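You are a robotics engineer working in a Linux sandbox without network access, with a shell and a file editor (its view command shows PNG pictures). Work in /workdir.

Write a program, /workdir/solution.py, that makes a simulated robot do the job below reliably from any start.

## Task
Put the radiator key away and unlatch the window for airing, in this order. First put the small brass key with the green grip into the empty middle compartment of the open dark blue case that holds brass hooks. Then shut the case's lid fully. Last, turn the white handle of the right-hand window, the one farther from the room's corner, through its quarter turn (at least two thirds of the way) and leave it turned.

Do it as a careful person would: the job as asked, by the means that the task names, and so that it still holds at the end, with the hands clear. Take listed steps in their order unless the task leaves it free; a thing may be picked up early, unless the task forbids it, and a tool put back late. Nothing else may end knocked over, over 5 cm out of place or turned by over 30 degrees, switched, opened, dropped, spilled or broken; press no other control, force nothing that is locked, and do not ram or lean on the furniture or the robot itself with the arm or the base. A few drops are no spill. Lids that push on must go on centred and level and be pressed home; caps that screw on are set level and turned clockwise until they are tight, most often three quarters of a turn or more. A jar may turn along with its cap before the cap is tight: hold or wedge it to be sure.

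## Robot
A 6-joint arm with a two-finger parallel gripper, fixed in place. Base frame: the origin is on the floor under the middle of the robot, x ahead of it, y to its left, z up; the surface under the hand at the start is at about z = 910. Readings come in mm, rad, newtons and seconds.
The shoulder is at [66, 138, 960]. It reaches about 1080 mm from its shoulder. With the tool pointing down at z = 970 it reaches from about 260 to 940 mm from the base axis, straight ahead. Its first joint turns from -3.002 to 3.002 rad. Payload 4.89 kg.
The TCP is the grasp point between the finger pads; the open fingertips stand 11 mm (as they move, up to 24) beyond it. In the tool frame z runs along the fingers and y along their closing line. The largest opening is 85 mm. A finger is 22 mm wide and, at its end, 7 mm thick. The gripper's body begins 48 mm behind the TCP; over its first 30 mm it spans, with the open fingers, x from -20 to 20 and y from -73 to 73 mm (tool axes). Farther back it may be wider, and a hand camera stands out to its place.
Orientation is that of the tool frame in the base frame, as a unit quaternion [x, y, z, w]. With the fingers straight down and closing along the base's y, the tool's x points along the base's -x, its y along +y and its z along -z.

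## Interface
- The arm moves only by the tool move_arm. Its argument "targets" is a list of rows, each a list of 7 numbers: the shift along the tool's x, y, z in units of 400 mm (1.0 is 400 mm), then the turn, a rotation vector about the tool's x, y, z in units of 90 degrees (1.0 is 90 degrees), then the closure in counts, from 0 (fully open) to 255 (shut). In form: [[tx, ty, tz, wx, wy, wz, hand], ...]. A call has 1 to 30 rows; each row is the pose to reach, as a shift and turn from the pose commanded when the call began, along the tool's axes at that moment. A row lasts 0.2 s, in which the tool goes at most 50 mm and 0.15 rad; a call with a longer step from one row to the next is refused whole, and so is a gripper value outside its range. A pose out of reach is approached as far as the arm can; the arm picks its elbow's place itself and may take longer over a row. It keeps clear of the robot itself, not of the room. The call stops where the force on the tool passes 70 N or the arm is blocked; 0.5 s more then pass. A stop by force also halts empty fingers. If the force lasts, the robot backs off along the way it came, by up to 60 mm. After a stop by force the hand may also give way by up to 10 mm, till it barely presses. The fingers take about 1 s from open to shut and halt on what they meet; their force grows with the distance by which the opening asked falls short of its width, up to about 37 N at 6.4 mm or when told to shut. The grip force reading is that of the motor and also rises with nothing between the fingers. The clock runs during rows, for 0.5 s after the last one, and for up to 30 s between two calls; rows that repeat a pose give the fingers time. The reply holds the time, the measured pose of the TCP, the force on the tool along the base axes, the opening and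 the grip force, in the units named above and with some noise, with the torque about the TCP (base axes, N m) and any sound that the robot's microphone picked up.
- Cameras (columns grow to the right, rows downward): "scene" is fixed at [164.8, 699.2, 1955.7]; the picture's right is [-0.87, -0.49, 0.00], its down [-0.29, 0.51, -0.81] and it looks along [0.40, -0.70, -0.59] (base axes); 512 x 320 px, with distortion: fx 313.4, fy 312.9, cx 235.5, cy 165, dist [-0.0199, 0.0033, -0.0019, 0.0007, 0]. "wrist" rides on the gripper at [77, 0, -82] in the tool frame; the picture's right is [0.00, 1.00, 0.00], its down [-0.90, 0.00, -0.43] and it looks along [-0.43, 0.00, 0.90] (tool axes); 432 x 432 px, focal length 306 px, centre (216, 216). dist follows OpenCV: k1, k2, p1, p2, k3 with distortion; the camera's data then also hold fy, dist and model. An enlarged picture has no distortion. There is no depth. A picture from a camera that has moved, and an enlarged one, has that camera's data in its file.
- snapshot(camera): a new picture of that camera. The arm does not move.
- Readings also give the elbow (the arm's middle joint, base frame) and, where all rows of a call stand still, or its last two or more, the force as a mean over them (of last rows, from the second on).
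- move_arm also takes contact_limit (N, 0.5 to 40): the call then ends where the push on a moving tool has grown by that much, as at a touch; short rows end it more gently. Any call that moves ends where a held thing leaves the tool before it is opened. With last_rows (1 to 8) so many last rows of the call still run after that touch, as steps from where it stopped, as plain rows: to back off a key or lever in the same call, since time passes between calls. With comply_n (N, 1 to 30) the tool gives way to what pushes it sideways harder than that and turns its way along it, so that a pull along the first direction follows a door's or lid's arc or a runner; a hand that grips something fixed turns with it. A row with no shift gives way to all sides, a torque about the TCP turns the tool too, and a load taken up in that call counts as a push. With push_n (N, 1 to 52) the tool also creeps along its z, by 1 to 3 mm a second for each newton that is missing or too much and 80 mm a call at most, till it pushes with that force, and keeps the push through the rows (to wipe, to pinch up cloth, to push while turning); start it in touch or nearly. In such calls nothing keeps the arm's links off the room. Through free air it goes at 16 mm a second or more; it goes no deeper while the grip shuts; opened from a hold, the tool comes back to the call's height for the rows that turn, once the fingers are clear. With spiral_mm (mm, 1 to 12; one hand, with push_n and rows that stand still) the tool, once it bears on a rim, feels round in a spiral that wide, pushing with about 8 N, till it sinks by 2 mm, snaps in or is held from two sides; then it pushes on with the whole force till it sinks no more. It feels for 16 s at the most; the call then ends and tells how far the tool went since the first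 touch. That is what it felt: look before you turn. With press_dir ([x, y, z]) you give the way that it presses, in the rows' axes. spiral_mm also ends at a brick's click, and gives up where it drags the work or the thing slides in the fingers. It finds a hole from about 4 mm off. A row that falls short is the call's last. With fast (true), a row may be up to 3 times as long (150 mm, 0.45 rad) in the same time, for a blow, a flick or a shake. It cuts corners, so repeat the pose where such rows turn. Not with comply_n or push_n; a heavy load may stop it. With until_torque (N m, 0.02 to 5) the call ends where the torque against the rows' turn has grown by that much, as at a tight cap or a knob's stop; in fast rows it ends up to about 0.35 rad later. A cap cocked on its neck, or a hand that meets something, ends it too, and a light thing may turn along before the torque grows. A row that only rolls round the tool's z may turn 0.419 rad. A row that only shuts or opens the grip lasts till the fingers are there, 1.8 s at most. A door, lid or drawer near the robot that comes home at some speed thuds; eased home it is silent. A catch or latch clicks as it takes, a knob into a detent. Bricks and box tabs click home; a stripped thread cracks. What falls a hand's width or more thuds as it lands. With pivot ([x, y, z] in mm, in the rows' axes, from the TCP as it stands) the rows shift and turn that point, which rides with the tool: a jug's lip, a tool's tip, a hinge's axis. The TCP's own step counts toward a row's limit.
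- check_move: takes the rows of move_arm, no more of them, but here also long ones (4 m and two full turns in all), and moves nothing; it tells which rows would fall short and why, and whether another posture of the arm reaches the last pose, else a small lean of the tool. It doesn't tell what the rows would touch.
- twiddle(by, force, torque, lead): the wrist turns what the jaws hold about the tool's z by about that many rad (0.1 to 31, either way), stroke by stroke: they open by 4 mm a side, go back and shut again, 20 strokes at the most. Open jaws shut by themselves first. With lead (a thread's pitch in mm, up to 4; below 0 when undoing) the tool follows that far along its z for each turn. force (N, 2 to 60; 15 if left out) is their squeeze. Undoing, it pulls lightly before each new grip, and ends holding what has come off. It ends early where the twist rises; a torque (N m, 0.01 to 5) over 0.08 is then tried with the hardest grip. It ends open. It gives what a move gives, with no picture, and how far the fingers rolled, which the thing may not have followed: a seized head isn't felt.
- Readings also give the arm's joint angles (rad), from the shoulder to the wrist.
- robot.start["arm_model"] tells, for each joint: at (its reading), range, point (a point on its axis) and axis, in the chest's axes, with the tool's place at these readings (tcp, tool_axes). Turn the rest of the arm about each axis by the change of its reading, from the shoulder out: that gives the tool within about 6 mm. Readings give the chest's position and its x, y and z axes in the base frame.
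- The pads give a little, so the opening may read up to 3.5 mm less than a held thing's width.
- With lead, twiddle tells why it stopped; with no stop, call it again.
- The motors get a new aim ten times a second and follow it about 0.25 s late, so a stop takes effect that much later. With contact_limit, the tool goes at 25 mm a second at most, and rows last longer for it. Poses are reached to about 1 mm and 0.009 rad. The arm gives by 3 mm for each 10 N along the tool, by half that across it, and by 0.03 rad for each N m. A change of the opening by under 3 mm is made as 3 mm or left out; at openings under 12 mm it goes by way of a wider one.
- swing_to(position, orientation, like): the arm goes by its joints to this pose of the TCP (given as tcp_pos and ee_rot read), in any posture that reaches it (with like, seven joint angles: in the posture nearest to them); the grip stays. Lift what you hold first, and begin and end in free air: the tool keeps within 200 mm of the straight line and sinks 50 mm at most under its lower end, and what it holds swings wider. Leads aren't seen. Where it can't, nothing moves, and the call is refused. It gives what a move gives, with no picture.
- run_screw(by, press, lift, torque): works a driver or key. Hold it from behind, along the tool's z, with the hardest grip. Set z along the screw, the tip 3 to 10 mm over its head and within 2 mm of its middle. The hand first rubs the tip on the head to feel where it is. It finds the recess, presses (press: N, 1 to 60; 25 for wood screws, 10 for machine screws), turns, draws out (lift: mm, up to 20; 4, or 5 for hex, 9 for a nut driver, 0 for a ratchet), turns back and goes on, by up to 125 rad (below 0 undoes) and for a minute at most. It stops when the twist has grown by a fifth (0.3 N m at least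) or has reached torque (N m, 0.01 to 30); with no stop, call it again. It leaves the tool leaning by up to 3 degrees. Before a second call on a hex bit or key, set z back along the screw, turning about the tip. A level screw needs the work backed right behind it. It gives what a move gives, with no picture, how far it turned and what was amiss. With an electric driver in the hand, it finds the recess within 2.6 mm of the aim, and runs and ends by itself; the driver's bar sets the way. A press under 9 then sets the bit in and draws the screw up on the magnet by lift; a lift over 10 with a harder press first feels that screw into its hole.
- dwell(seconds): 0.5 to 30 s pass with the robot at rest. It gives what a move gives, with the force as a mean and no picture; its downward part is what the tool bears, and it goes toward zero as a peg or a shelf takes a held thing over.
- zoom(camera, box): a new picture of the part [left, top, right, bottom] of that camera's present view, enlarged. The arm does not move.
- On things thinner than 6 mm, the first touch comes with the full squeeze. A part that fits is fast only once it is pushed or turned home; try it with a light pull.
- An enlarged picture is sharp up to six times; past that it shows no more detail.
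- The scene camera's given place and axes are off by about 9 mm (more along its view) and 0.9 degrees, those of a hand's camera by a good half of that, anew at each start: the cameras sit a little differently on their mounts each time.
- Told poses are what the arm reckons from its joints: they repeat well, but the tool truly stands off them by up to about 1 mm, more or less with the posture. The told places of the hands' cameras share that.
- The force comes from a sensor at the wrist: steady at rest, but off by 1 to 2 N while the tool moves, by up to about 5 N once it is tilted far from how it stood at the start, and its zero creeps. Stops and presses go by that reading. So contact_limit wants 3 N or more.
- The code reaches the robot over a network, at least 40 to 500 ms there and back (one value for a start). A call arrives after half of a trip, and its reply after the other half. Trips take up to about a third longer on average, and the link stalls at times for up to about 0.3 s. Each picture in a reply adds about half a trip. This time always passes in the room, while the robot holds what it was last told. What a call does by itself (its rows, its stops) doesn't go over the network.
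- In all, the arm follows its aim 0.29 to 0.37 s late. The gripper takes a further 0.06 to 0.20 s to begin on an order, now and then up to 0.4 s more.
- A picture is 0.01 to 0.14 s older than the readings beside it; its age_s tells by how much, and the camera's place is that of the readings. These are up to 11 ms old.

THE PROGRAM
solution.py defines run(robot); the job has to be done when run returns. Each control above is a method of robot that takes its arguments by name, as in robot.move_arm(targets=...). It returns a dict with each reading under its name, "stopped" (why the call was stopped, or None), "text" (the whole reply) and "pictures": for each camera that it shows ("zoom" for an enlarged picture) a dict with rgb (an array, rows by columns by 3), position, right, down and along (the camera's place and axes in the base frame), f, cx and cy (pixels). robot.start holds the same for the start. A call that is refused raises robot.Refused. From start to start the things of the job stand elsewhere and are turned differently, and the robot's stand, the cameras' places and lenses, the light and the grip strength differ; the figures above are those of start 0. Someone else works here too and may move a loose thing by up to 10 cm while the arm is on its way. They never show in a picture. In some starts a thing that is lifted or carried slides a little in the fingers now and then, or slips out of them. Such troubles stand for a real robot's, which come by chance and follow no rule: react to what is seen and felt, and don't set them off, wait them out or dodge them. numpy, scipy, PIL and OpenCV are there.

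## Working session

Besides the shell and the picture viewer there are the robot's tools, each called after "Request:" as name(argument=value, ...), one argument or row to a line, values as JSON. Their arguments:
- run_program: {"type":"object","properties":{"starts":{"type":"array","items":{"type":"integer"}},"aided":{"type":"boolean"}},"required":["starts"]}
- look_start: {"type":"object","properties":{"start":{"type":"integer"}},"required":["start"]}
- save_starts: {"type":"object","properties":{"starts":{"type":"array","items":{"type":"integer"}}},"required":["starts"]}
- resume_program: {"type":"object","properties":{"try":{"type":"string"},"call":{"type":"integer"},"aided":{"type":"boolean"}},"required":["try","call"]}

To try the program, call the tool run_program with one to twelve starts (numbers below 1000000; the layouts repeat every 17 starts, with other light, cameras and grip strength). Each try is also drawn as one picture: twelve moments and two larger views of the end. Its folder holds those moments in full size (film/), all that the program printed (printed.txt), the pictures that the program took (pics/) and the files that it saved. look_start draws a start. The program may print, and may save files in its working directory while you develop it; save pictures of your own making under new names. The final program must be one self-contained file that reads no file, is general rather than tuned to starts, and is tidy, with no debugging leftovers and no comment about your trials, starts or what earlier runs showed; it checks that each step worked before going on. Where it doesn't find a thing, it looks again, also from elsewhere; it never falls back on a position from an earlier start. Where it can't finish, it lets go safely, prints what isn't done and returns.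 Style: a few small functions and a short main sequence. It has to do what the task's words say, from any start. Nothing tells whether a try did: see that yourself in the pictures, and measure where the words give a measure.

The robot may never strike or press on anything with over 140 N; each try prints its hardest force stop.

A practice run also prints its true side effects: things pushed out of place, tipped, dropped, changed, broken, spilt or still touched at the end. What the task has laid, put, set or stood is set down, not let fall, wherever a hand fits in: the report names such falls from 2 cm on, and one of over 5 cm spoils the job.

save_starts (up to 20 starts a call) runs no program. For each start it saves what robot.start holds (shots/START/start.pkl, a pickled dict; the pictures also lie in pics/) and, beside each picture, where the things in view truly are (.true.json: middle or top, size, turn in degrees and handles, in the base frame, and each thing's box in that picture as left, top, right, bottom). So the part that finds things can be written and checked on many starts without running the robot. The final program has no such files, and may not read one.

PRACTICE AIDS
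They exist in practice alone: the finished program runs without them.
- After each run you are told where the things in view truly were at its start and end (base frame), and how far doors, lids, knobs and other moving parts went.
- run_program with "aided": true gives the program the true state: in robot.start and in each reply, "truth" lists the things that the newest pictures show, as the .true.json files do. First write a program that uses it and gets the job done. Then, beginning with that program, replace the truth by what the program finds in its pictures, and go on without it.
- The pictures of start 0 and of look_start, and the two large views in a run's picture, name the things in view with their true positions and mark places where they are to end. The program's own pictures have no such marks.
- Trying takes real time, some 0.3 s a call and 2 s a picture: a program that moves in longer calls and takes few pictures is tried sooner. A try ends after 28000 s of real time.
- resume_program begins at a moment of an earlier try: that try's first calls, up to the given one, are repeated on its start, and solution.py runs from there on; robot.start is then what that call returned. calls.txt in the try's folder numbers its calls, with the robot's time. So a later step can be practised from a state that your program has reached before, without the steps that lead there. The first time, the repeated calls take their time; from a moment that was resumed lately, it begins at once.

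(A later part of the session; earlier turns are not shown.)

View /tmp/m_scene0.png

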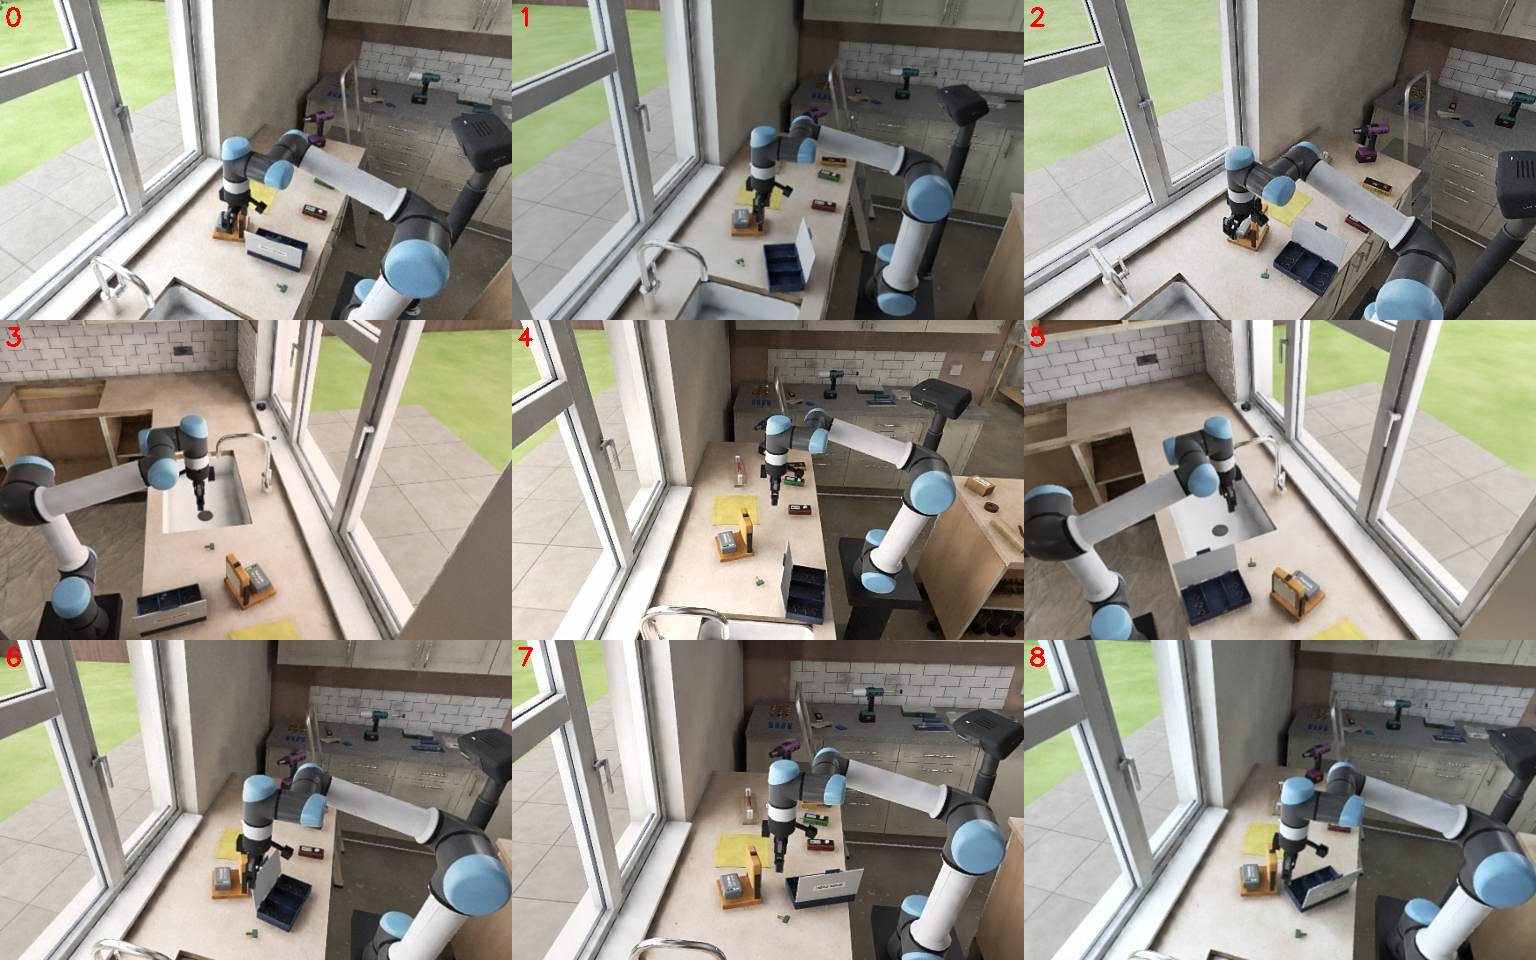

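View /tmp/m_scene1.png

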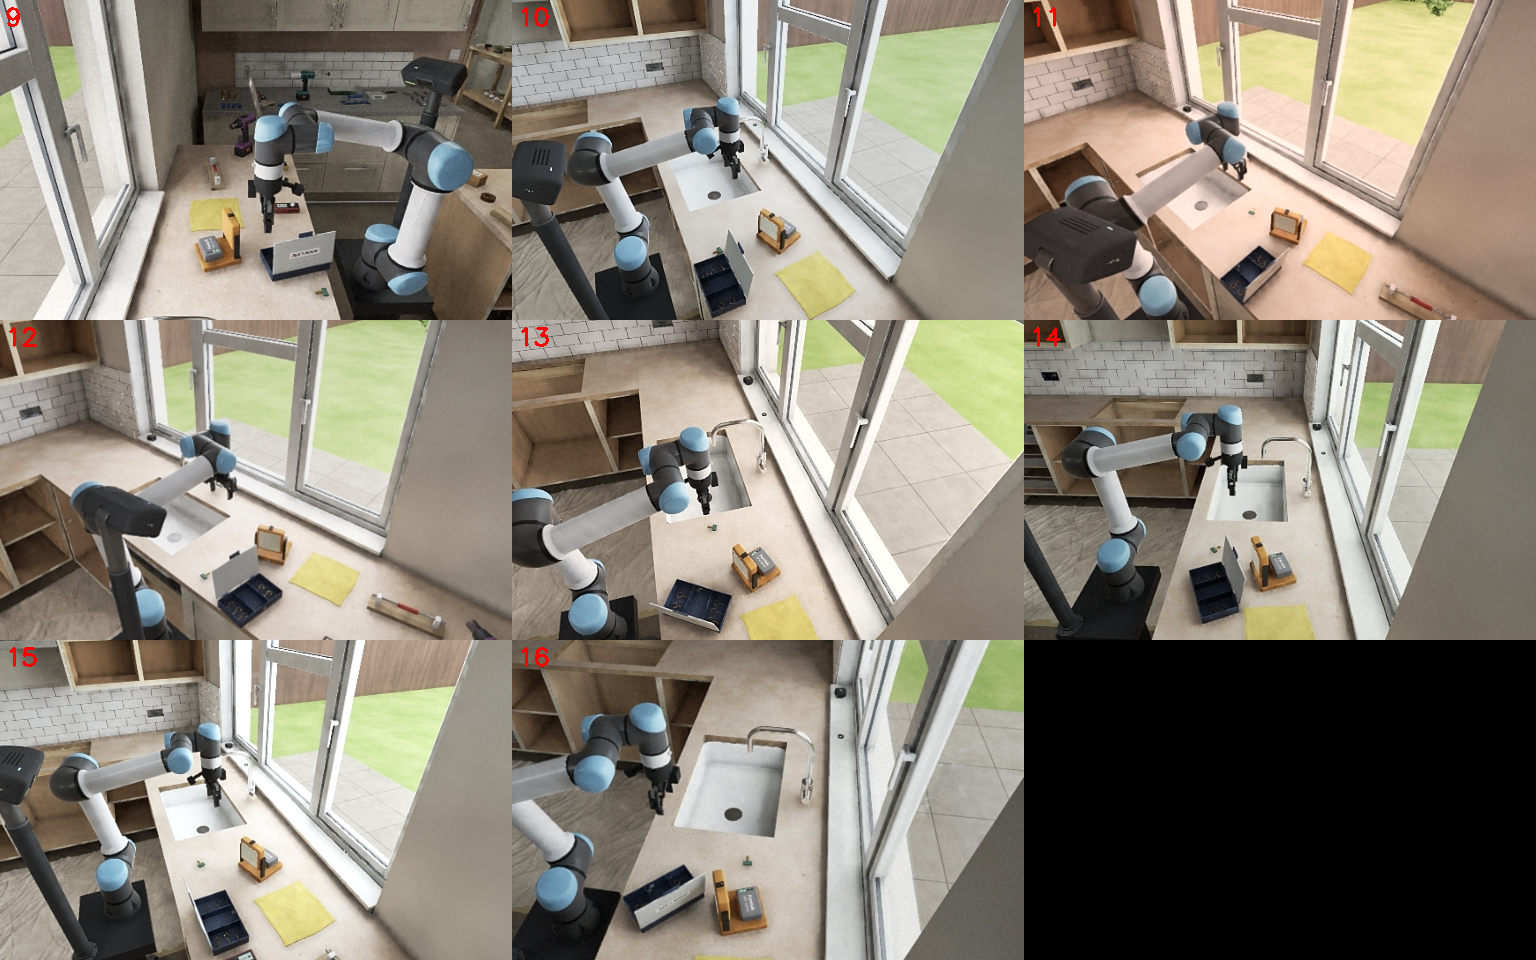

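View /tmp/m_wrist0.png

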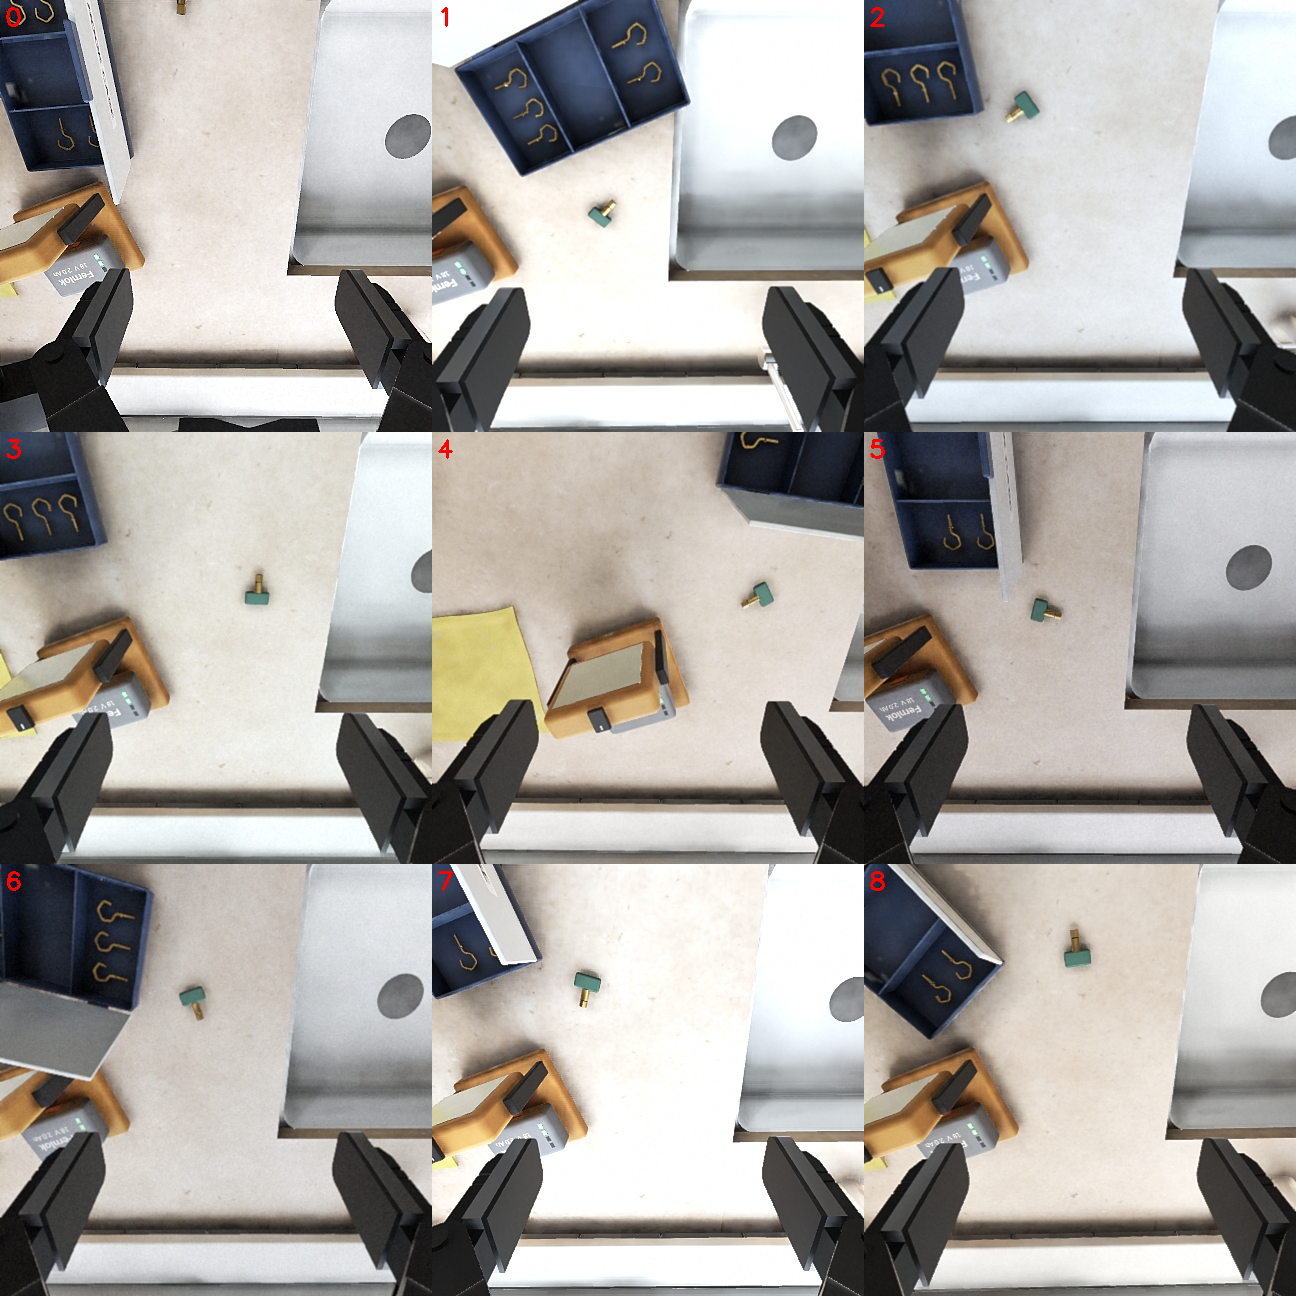

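View /tmp/m_wrist1.png

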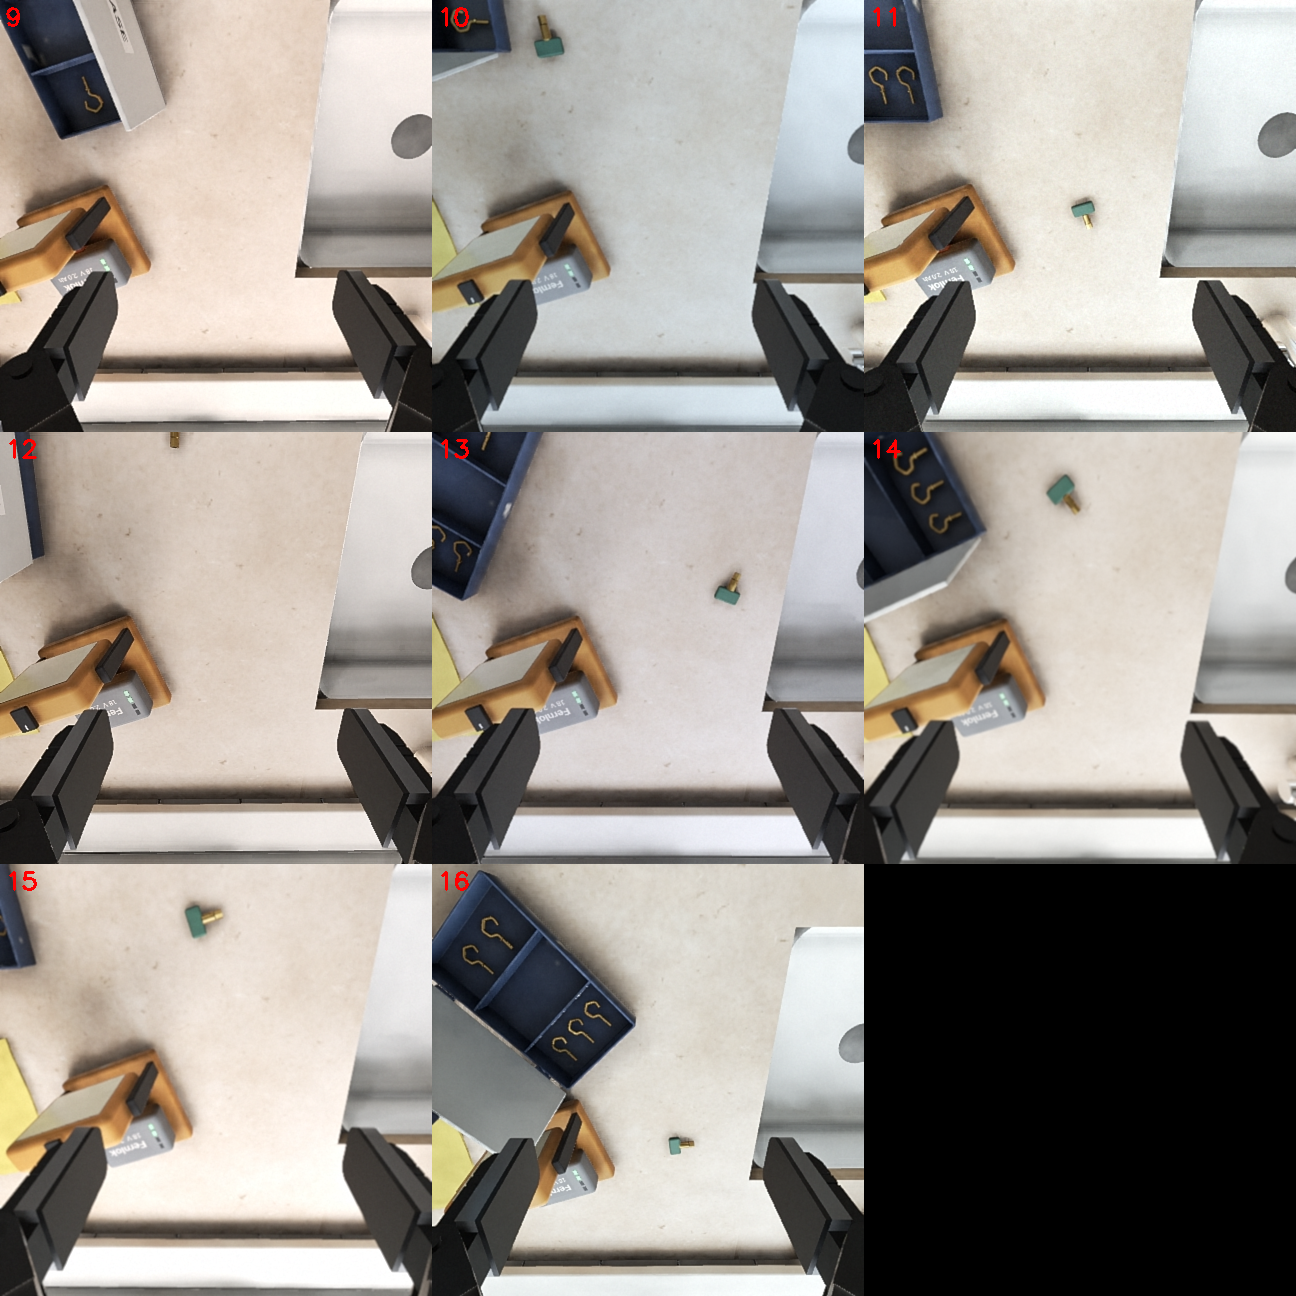

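```bash
cd /workdir; python3 - <<'E'
import pickle,numpy as np
from scipy.spatial.transform import Rotation as Ro
np.set_printoptions(precision=3,suppress=True)
for s in range(17):
    d=pickle.load(open(f'shots/{s}/start.pkl','rb'))
    R=Ro.from_quat(d['ee_rot']).as_matrix();p=np.array(d['tcp_pos']);w=d['pictures']['wrist']
    print(s,R.T@(w['position']-p),R.T@w['right'],R.T@w['along'],w['f'],[k for k in w if k not in('position','right','down','along','f','cx','cy','rgb','age_s')],d['joint angles'],d['chest position'],np.round(d['arm_model']['point'][0]))
E
mkdir -p dev; cat > dev/motion.py <<'E'
import pickle, json
import numpy as np, cv2
from scipy.spatial.transform import Rotation
np.set_printoptions(precision=2,suppress=True)
def rot(v): return Rotation.from_rotvec(v).as_matrix()
def rotvec(R): return Rotation.from_matrix(R).as_rotvec()
X,Y,Z=np.eye(3)
DOWN=np.diag([-1.,1,-1])
class Arm:
    def __init__(s,robot):
        s.robot=robot; s.hand=0; s.take(robot.start); s.log=[]
    def take(s,r):
        s.r=r; s.p=np.array(r['tcp_pos'],float); s.R=Rotation.from_quat(r['ee_rot']).as_matrix(); return r
    def rows(s,path,step=40,turn=0.13):
        rows=[];p0,R0=s.p,s.R
        for p,R in path:
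            w=rotvec(R0.T@R)
            n=max(1,int(np.ceil(max(np.linalg.norm(p-p0)/step,np.linalg.norm(w)/turn))))
            for k in range(1,n+1):
                rows.append((p0+(p-p0)*k/n,R0@rot(w*k/n)))
            p0,R0=p,R
        return rows
    def enc(s,poses):
        return [[*(s.R.T@(p-s.p)/400),*(rotvec(s.R.T@R)/(np.pi/2)),s.hand] for p,R in poses]
    def follow(s,path,step=40,turn=0.13,**kw):
        rows=s.rows([(np.array(p,float),R) for p,R in path],step,turn)
        while rows:
            part,rows=rows[:20],rows[20:]
            r=s.take(s.robot.move_arm(targets=np.array(s.enc(part)).tolist(),**kw))
            if r['stopped']: print('STOP',r['text']); break
        return r
    def go(s,p,R=None,**kw): return s.follow([(p,s.R if R is None else R)],**kw)
    def grip(s,c):
        s.hand=c; return s.take(s.robot.move_arm(targets=[[0,0,0,0,0,0,c]]))
    def snap(s,name,cam='wrist',box=None):
        r=s.robot.snapshot(camera=cam) if box is None else s.robot.zoom(camera=cam,box=box)
        pic=r['pictures'][cam if box is None else 'zoom']
        s.log.append(dict(name=name,pic=pic,p=s.p,R=s.R,truth=r.get('truth'),q=s.r['joint angles']))
        return pic
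    def save(s): pickle.dump(s.log,open('log.pkl','wb'))
def thing(r,name):
    T=r['truth']
    if isinstance(T,dict): T=T.get('things',T)
    for t in T:
        if t['name']==name: return t
E
cat > dev/ex1.py <<'E'
def run(robot):
    a=Arm(robot)
    print(robot.start['truth'])
    key=thing(robot.start,'radiator key');case=thing(robot.start,'hook case');h=thing(robot.start,'second window handle')
    r=a.go([400,0,1380],rot(Y*0.3)@DOWN); print(r['text']); print(r.keys(), r['pictures'].keys())
    a.snap('survey')
    k=np.array(key['centre'])
    a.go([k[0],k[1],1200],DOWN)
    a.go([k[0],k[1],1000],DOWN)
    a.snap('key'); a.snap('keyz',box=[144,100,288,244])
    for c in (50,100,150,200,230,255):
        r=a.grip(c);print(c,r['finger_gap'],r['finger_force'],r['time'])
    a.snap('closed'); a.snap('closed_scene','scene'); 
    a.grip(0)
    a.go([k[0],k[1],1300],DOWN)
    F=rot(-Y*np.pi/2)@DOWN
    a.go([650,50,1450],F); print(a.r['text'])
    a.snap('win');a.snap('win_scene','scene')
    P=np.array(h['pivot'])
    a.go(P+[-200,0,-20],F); a.snap('win2'); print(a.r['text'])
    a.go(P+[-100,0,-50],F); a.snap('win3'); print(a.r['text'])
    a.go(P+[-150,-120,-30],rot(Z*0.6)@F); a.snap('win4'); print(a.r['text'])
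    a.snap('win4_scene','scene')
    a.save()
E
cat dev/motion.py dev/ex1.py > solution.py
```

```text
0 [ 76.6   0.  -81.3] [-0.001  1.    -0.002] [-0.43   0.001  0.903] 306.5 [] [-0.045, -0.087, 0.0, 1.431, 1.344, 1.571, -0.045] [-0.1, -0.1, 959.9] [60.  0.  0.]
1 [ 77.262   0.1   -80.846] [0.001 1.    0.   ] [-0.432 -0.     0.902] 306.5 [] [0.106, -0.037, 0.0, 1.384, 1.346, 1.571, 0.106] [0.0, 0.2, 959.9] [60.  0.  0.]
2 [ 76.5  -0.5 -81.1] [-0.001  1.     0.001] [-0.431 -0.001  0.902] 306.5 [] [0.066, -0.051, 0.0, 1.398, 1.347, 1.571, 0.065] [0.1, -0.0, 960.1] [60.  0.  0.]
3 [ 77.1   0.  -81. ] [0.    1.    0.001] [-0.431 -0.001  0.902] 306.5 [] [0.07, -0.049, 0.0, 1.396, 1.347, 1.571, 0.07] [-0.0, 0.0, 959.9] [60.  0.  0.]
4 [ 77.039   0.7   -80.754] [0. 1. 0.] [-0.431  0.     0.902] 306.5 [] [-0.236, -0.147, 0.0, 1.482, 1.337, 1.571, -0.236] [-0.0, -0.0, 960.1] [60.  0.  0.]
5 [ 77.2   0.  -81.1] [ 0.  1. -0.] [-0.429  0.001  0.903] 306.5 [] [0.033, -0.061, 0.0, 1.407, 1.346, 1.571, 0.033] [0.1, 0.1, 960.0] [60.  0.  0.]
6 [ 76.762  -0.5   -81.047] [-0.002  1.    -0.   ] [-0.431 -0.001  0.902] 306.5 [] [-0.026, -0.08, 0.0, 1.426, 1.344, 1.571, -0.026] [-0.0, 0.2, 960.0] [60.  0.  0.]
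7 [ 77.062   0.4   -81.046] [-0.     1.    -0.001] [-0.431  0.001  0.903] 306.5 [] [-0.103, -0.105, 0.0, 1.447, 1.34, 1.571, -0.103] [0.2, 0.1, 959.9] [60.  0.  0.]
8 [ 76.4   0.  -80.6] [-0.  1. -0.] [-0.431  0.     0.902] 306.5 [] [0.007, -0.07, 0.0, 1.415, 1.346, 1.571, 0.005] [0.2, -0.2, 960.2] [60.  0.  0.]
9 [ 76.9   0.5 -81. ] [-0.001  1.    -0.001] [-0.431  0.001  0.902] 306.5 [] [0.136, -0.028, 0.0, 1.377, 1.347, 1.571, 0.136] [0.1, 0.2, 959.9] [60.  0.  0.]
10 [ 77.339  -0.4   -80.755] [-0.  1.  0.] [-0.43  -0.     0.903] 306.5 [] [-0.192, -0.133, 0.0, 1.471, 1.339, 1.571, -0.19] [-0.1, -0.2, 960.1] [60.  0.  0.]
11 [ 76.599   0.353 -81.   ] [ 0.001  1.    -0.   ] [-0.429  0.001  0.903] 306.5 [] [-0.086, -0.099, 0.0, 1.442, 1.342, 1.571, -0.087] [0.1, -0.0, 960.0] [60.  0.  0.]
12 [ 77.   -0.3 -81. ] [0.001 1.    0.   ] [-0.43   0.     0.903] 306.5 [] [-0.161, -0.124, 0.0, 1.463, 1.34, 1.571, -0.161] [-0.0, -0.2, 959.9] [60.  0.  0.]
13 [ 76.737   0.463 -81.353] [0.001 1.    0.001] [-0.429 -0.001  0.903] 306.5 [] [0.122, -0.033, 0.0, 1.379, 1.347, 1.569, 0.122] [0.1, -0.1, 960.1] [60.  0.  0.]
14 [ 77.039  -0.346 -81.054] [0.    1.    0.002] [-0.43  -0.001  0.903] 306.5 [] [0.016, -0.066, 0.0, 1.412, 1.347, 1.571, 0.016] [-0.1, -0.2, 960.2] [60.  0.  0.]
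15 [ 77.4  -0.1 -81. ] [-0.003  1.     0.   ] [-0.431 -0.001  0.902] 306.5 [] [-0.23, -0.145, 0.0, 1.482, 1.337, 1.571, -0.23] [0.1, 0.0, 959.9] [60.  0.  0.]
16 [ 76.762   0.353 -81.347] [-0.001  1.    -0.   ] [-0.431  0.     0.902] 306.5 [] [0.192, -0.307, 0.0, 1.606, 1.297, 1.571, 0.19] [0.1, -0.0, 960.0] [60.  0.  0.]
```

Request:
run_program(
  starts=[2],
  aided=true,
)

```text
start 2: the program ran to its end; ended at 29 s after 26 calls; force stops 0; side effects: none; picture: runs/003_start2/film.png
truly, at the start (base frame, mm): radiator key middle [480.0, 95.0, 915.0], turned -56.0 degrees; hook case middle [380.0, -26.0, 928.0], turned -174.0 degrees; hook case lid middle [389.0, -105.0, 1016.0], turned to 100.0 degrees (shut 0.0, open 115.0); second window handle middle [1018.0, 132.0, 1448.0], turned to 0.0 degrees (shut 0.0, open 90.0); work light switch middle [611.0, -14.0, 1084.0], turned to -7.0 degrees (shut -7.0, open 7.0); work light middle [662.0, 4.0, 995.0], turned -70.0 degrees; cup hook middle [447.0, 15.0, 917.0], turned -171.0 degrees; battery pack middle [688.0, 14.0, 953.0], turned -70.0 degrees; cup hook middle [450.0, -17.0, 917.0], turned -173.0 degrees; cup hook middle [455.0, -52.0, 917.0], turned -176.0 degrees
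truly, at the end (base frame, mm): radiator key middle [480.0, 95.0, 915.0], turned -56.0 degrees; hook case middle [380.0, -26.0, 928.0], turned -174.0 degrees; hook case lid middle [389.0, -105.0, 1016.0], turned to 100.0 degrees (shut 0.0, open 115.0); second window handle middle [1018.0, 132.0, 1448.0], turned to 0.0 degrees (shut 0.0, open 90.0); second window middle [1066.0, -92.0, 1459.0], turned to 0.0 degrees (shut 0.0, open 55.0)
truly, parts that move: hook case lid turns from 0 (shut) to 115 (open) degrees: 100 at the start, 100 to 100 on the way, 100 at the end; second window handle turns from 0 (shut) to 90 (open) degrees: 0 at the start, 0 to 0 on the way, 0 at the end; work light switch turns from -7 (shut) to 7 (open) degrees: -7 at the start, -7 to -7 on the way, -7 at the end; second window turns from 0 (shut) to 55 (open) degrees: 0 at the start, 0 to 0 on the way, 0 at the end
 6.0], 'yaw': -176.0, 'tilt': 0, 'foot_top_z': [914.0, 920.0]}]
time: 2.2
tcp_pos: [400.2, 0.1, 1379.9]
ee_rot: [0.0, 0.989, 0.001, -0.147]
force: [-0.7, 0.5, -0.3]
torque: [-0.03, -0.04, 0.02]
finger_gap: 85.2
finger_force: 0.0
joint angles: [-0.333, -0.016, 0.0, 0.88, 0.585, 1.665, -0.321]
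elbow: [56.0, 9.1, 1385.0]
joints allow a turn about the tool's z of: [3.316, -2.618]
chest position: [0.1, -0.0, 960.1]
chest axes: [[1.0, -0.0001, 0.0], [0.0001, 1.0, 0.0], [0.0, 0.0, 1.0]]
dict_keys(['stopped', 'text', 'time', 'tcp_pos', 'ee_rot', 'force', 'torque', 'finger_gap', 'finger_force', 'joint angles', 'elbow', "joints allow a turn about the tool's z of", 'chest position', 'chest axes', 'truth', 'pictures']) dict_keys([])
50 68.4 0.0 7.7
100 52.4 0.0 9.1
150 35.2 0.1 10.4
200 18.4 0.0 11.8
230 8.8 0.0 13.1
255 0.0 26.8 14.2
time: 22.5
tcp_pos: [650.8, 49.7, 1450.0]
ee_rot: [-0.002, 0.709, -0.001, 0.705]
force: [-0.6, 0.4, -1.7]
torque: [0.04, -0.16, -0.04]
finger_gap: 85.2
finger_force: 0.0
joint angles: [-0.25, -0.155, 0.0, 1.799, 3.21, 1.321, -0.007]
elbow: [-1.9, 23.1, 1379.9]
joints allow a turn about the tool's z of: [2.967, -2.967]
chest position: [0.1, -0.0, 960.1]
chest axes: [[1.0, 0.0, 0.0], [0.0, 1.0, 0.0], [0.0, 0.0, 1.0]]
time: 24.5
tcp_pos: [830.0, 127.4, 1455.2]
ee_rot: [0.0, 0.707, 0.0, 0.707]
force: [-0.8, 0.6, -1.8]
torque: [0.02, -0.17, -0.05]
finger_gap: 85.2
finger_force: 0.1
joint angles: [-0.012, 0.321, 0.0, 1.269, 3.163, 1.559, 0.002]
elbow: [194.0, 5.0, 1363.0]
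joints allow a turn about the tool's z of: [2.967, -2.967]
chest position: [0.1, -0.0, 960.1]
chest axes: [[1.0, 0.0, 0.0], [0.0, 1.0, 0.0], [0.0, 0.0, 1.0]]
time: 26.0
tcp_pos: [929.6, 128.4, 1425.0]
ee_rot: [0.0, 0.707, 0.0, 0.707]
force: [-0.1, 0.5, -1.9]
torque: [0.03, -0.18, -0.02]
finger_gap: 85.2
finger_force: 0.1
joint angles: [-0.009, 0.585, 0.0, 0.958, 3.114, 1.562, 0.002]
elbow: [294.8, 5.1, 1314.2]
joints allow a turn about the tool's z of: [2.967, -2.967]
chest position: [0.2, -0.0, 960.1]
chest axes: [[1.0, 0.0, 0.0], [0.0, 1.0, 0.0], [0.0, 0.0, 1.0]]
time: 29.0
tcp_pos: [880.3, 8.7, 1444.7]
ee_rot: [-0.206, 0.673, 0.209, 0.679]
force: [-0.4, 0.7, -2.8]
torque: [0.24, -0.24, -0.05]
finger_gap: 85.2
finger_force: 0.0
joint angles: [-0.415, 0.567, 0.0, 0.941, 3.094, 0.56, 0.014]
elbow: [272.1, -86.1, 1318.0]
joints allow a turn about the tool's z of: [2.967, -2.967]
chest position: [0.1, -0.0, 960.1]
chest axes: [[1.0, 0.0, 0.0], [0.0, 1.0, 0.0], [0.0, 0.0, 1.0]]
```

View /workdir/runs/003_start2/film.png

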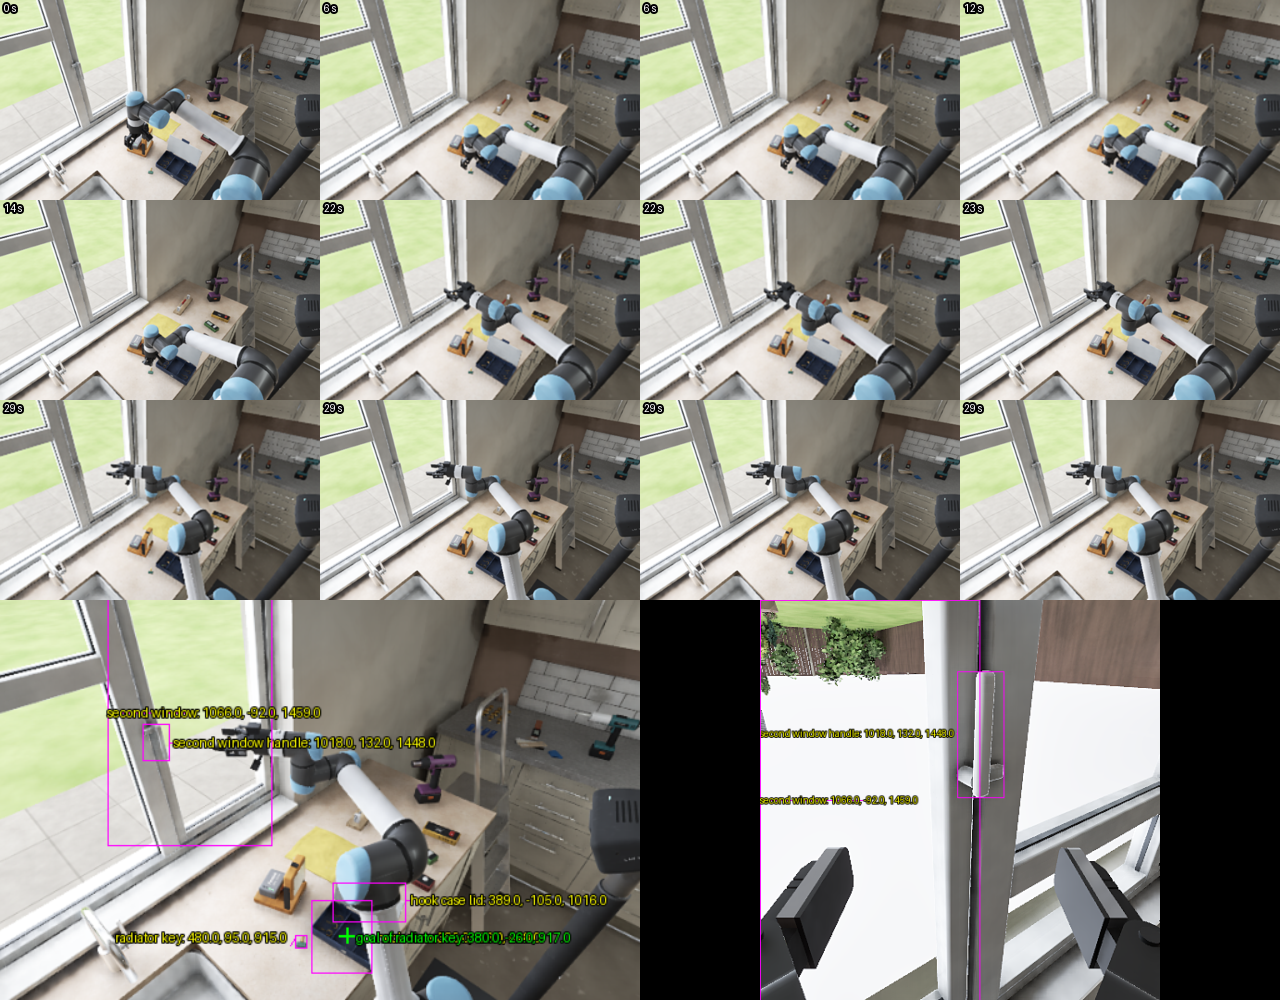

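```bash
cd /workdir; ls runs/003_start2 runs/003_start2/*/; cat runs/003_start2/calls.txt | head -40; cat > dev/mont.py <<'E'
import pickle,sys,cv2,numpy as np
def mont(ims,cols,out,names=None,size=None):
    if size: ims=[cv2.resize(i,None,fx=size/max(i.shape[:2]),fy=size/max(i.shape[:2]),interpolation=cv2.INTER_AREA if size<max(i.shape[:2]) else cv2.INTER_CUBIC) for i in ims]
    H=max(i.shape[0] for i in ims);W=max(i.shape[1] for i in ims)
    rows=(len(ims)+cols-1)//cols
    m=np.zeros((rows*H,cols*W,3),np.uint8)
    for n,i in enumerate(ims):
        i=np.ascontiguousarray(i if i.ndim==3 else np.dstack([i]*3)).copy()
        if names: cv2.putText(i,str(names[n]),(5,18),0,0.55,(255,0,0),2)
        m[n//cols*H:n//cols*H+i.shape[0],n%cols*W:n%cols*W+i.shape[1]]=i
    cv2.imwrite(out,m[...,::-1])
if __name__=='__main__':
    L=pickle.load(open(sys.argv[1],'rb'))
    if len(sys.argv)>3: L=[l for l in L if any(l['name'].startswith(x) for x in sys.argv[3:])]
    for l in L: print(l['name'],l['pic']['rgb'].shape,l['pic']['f'])
    mont([l['pic']['rgb'] for l in L],int(sys.argv[2]),'/tmp/m.png',[l['name'] for l in L])
E
python3 dev/mont.py runs/003_start2/log.pkl 3 survey key closed win
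```

```text
runs/003_start2:
calls.txt
film
film.png
log.pkl
pics
printed.txt
solution.py

runs/003_start2/film/:
00_0s.png
01_6s.png
02_6s.png
03_12s.png
04_14s.png
05_22s.png
06_22s.png
07_23s.png
08_29s.png
09_29s.png
10_29s.png
11_29s.png

runs/003_start2/pics/:
000_scene.json
000_scene.png
000_wrist.json
000_wrist.png
002_wrist.json
002_wrist.png
006_wrist.json
006_wrist.png
007_zoom.json
007_zoom.png
015_wrist.json
015_wrist.png
016_scene.json
016_scene.png
021_wrist.json
021_wrist.png
022_scene.json
022_scene.png
024_wrist.json
024_wrist.png
026_wrist.json
026_wrist.png
029_wrist.json
029_wrist.png
030_scene.json
030_scene.png
1 2.2 s move_arm
2 2.3 s snapshot
3 4.3 s move_arm
4 6.1 s move_arm
5 6.2 s snapshot
6 6.3 s zoom
7 7.7 s move_arm
8 9.1 s move_arm
9 10.4 s move_arm
10 11.8 s move_arm
11 13.1 s move_arm
12 14.2 s move_arm
13 14.3 s snapshot
14 14.5 s snapshot
15 16.7 s move_arm
16 19.0 s move_arm
17 22.5 s move_arm
18 22.6 s snapshot
19 22.7 s snapshot
20 24.5 s move_arm
21 24.6 s snapshot
22 26.0 s move_arm
23 26.3 s snapshot
24 29.0 s move_arm
25 29.1 s snapshot
26 29.2 s snapshot
survey (432, 432, 3) 306.5
key (432, 432, 3) 306.5
keyz (432, 432, 3) 919.5
closed (432, 432, 3) 306.5
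closed_scene (320, 512, 3) 304.1
win (432, 432, 3) 306.5
win_scene (320, 512, 3) 304.1
win2 (432, 432, 3) 306.5
win3 (432, 432, 3) 306.5
win4 (432, 432, 3) 306.5
win4_scene (320, 512, 3) 304.1
```

View /tmp/m.png

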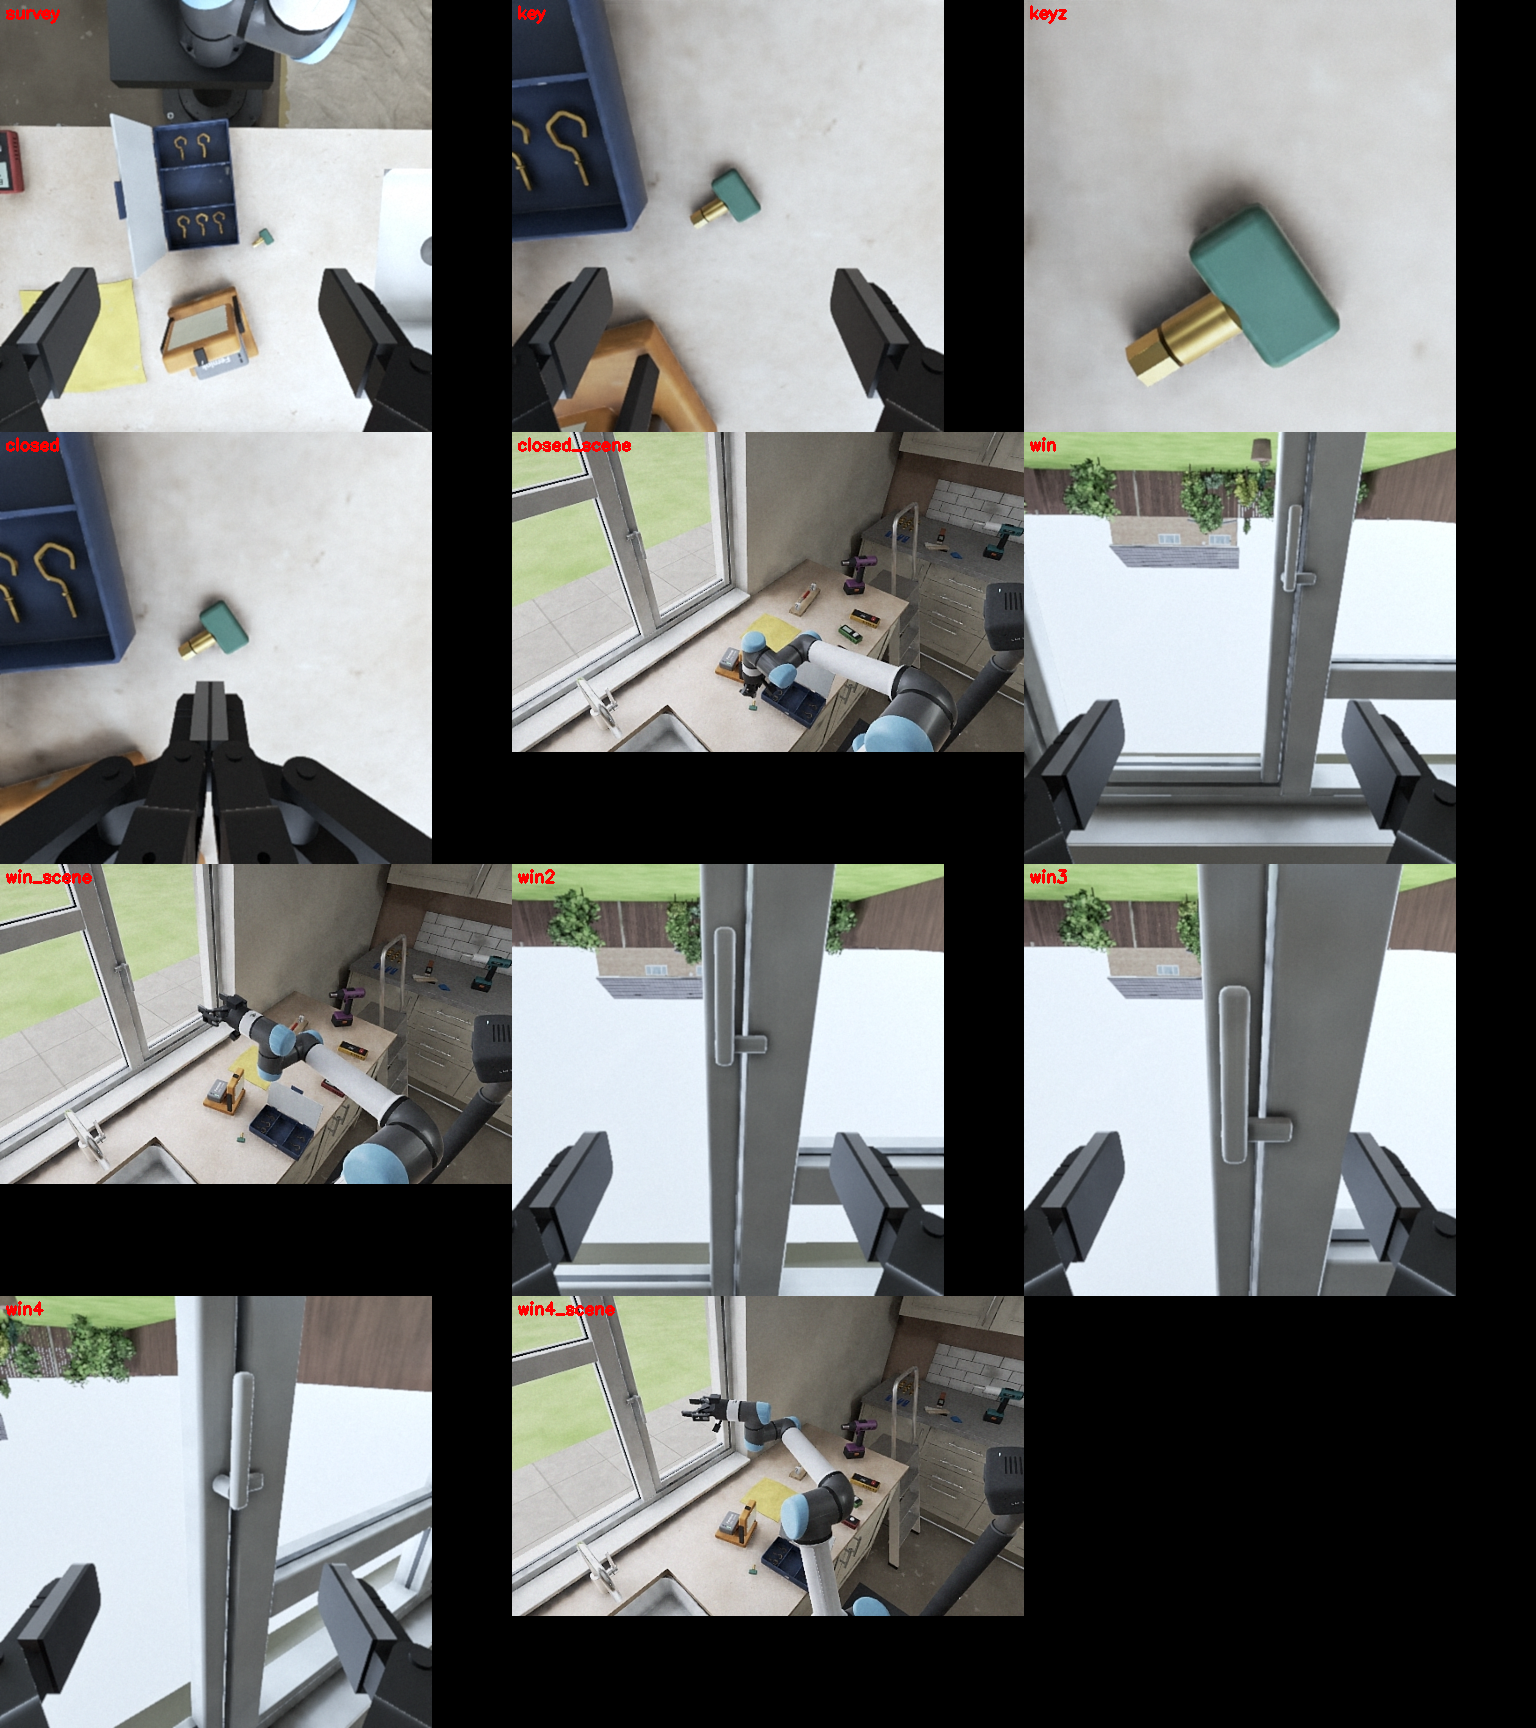

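```bash
cd /workdir; cat > dev/ex2.py <<'E'
def down(psi,tilt=0): return rot(Z*psi)@rot(Y*tilt)@DOWN
def q1(p): return np.arctan2(p[1],p[0]-60)-np.arcsin(134/np.hypot(p[0]-60,p[1]))
def wrap(a): return (a+np.pi)%(2*np.pi)-np.pi
def best(p,opts): return min((q1(p)+wrap(o-q1(p)) for o in opts),key=lambda a:abs(a-q1(p)))
def st(a,tag): print(tag,a.r['time'],a.p,'F',a.r['force'],'T',a.r['torque'],'gap',a.r['finger_gap'],a.r['finger_force'],a.r['stopped'],[l for l in a.r['text'].split('\n') if 'sound' in l or 'hear' in l], {k:v for k,v in a.r.items() if 'sound' in k})
def run(robot):
    a=Arm(robot)
    key=thing(robot.start,'radiator key');case=thing(robot.start,'hook case');h=thing(robot.start,'second window handle');lid=thing(robot.start,'hook case lid')
    ky=np.radians(key['yaw']);k=np.array(key['centre'])-10*np.array([np.cos(ky),np.sin(ky),0])
    psi=best(k,[ky,ky+np.pi])
    a.hand=85
    a.go([k[0],k[1],1150],down(psi))
    a.go([k[0],k[1],960]);a.snap('pre')
    a.go([k[0],k[1],920],step=4,contact_limit=5);st(a,'touch');print(a.r['text'])
    a.go([k[0],k[1],936.5]);st(a,'up')
    a.grip(255);st(a,'grip');a.snap('held');a.snap('held_s','scene')
    a.go([k[0],k[1],1140]);st(a,'lift');a.snap('held2')
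    cy=np.radians(case['yaw']);u=np.array([np.cos(cy),np.sin(cy),0]);v=np.cross(Z,u);c=np.array(case['centre'],float);c[2]=0
    psi2=best(c,[cy,cy+np.pi])
    g=c-15*v
    a.follow([(a.p*[1,1,0]*(1-t)+g*t+Z*1140,down(psi+(psi2-psi)*t)) for t in np.linspace(0.1,1,10)]);a.snap('over')
    a.go(g+Z*960);st(a,'low');a.snap('low');a.snap('low_s','scene')
    a.go(g+Z*930,step=4,contact_limit=4);st(a,'set')
    a.grip(120);st(a,'open');a.snap('open')
    a.go(g+Z*1150);a.snap('after')
    a.grip(255)
    H=np.array(lid['pivot'],float)
    H=c+67*v+948*Z
    def at(th,r=120,n=0):
        th=np.radians(th);d=-v*np.cos(th)+Z*np.sin(th);nn=v*np.sin(th)+Z*np.cos(th)
        return H+r*d+n*nn
    psi3=best(c,[cy,cy+np.pi])
    p=at(100,115,30)+Z*24
    a.go([p[0],p[1],1150],down(psi3));a.go(p);st(a,'behind')
    for th in range(100,0,-10):
        a.go(at(th,115,2)+Z*24+v*8,step=8);st(a,'th%d'%th)
        r=robot.snapshot(camera='scene');print('   lid',thing(r,'hook case lid')['now'],thing(r,'hook case')['centre'])
    a.go(at(0,115,-10)+Z*24+v*8,step=3,contact_limit=12);st(a,'press');print(a.r['text'])
    r=robot.snapshot(camera='scene');print('   lid',thing(r,'hook case lid'),thing(r,'hook case')['centre'])
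    a.go(a.p*[1,1,0]+Z*1200);a.grip(0);a.snap('shut')
    F=rot(-Y*np.pi/2)@DOWN
    a.go([500,50,1300],down(0))
    a.go([650,50,1450],F)
    P=np.array(h['pivot'],float)
    a.hand=110
    a.go(P+[-100,0,-55],F); a.go(P+[-31,0,-55],F,step=5,contact_limit=6);st(a,'at handle');a.snap('h0')
    a.grip(255);st(a,'grip');a.snap('h1')
    p0,R0=a.p,a.R
    for th in range(10,100,10):
        Q=rot(-X*np.radians(th));a.go(P+Q@(p0-P),Q@R0,step=5,turn=0.06);st(a,'h%d'%th)
        r=robot.snapshot(camera='scene');print('   handle',thing(r,'second window handle')['now'])
    a.grip(110);st(a,'open');a.go(a.p-X*120);a.snap('h2')
    a.hand=0;a.go(P+[-200,-30,-20],F);a.snap('h3')
    a.save()
E
cat dev/motion.py dev/ex2.py > solution.py
```

```text
(no output)
```

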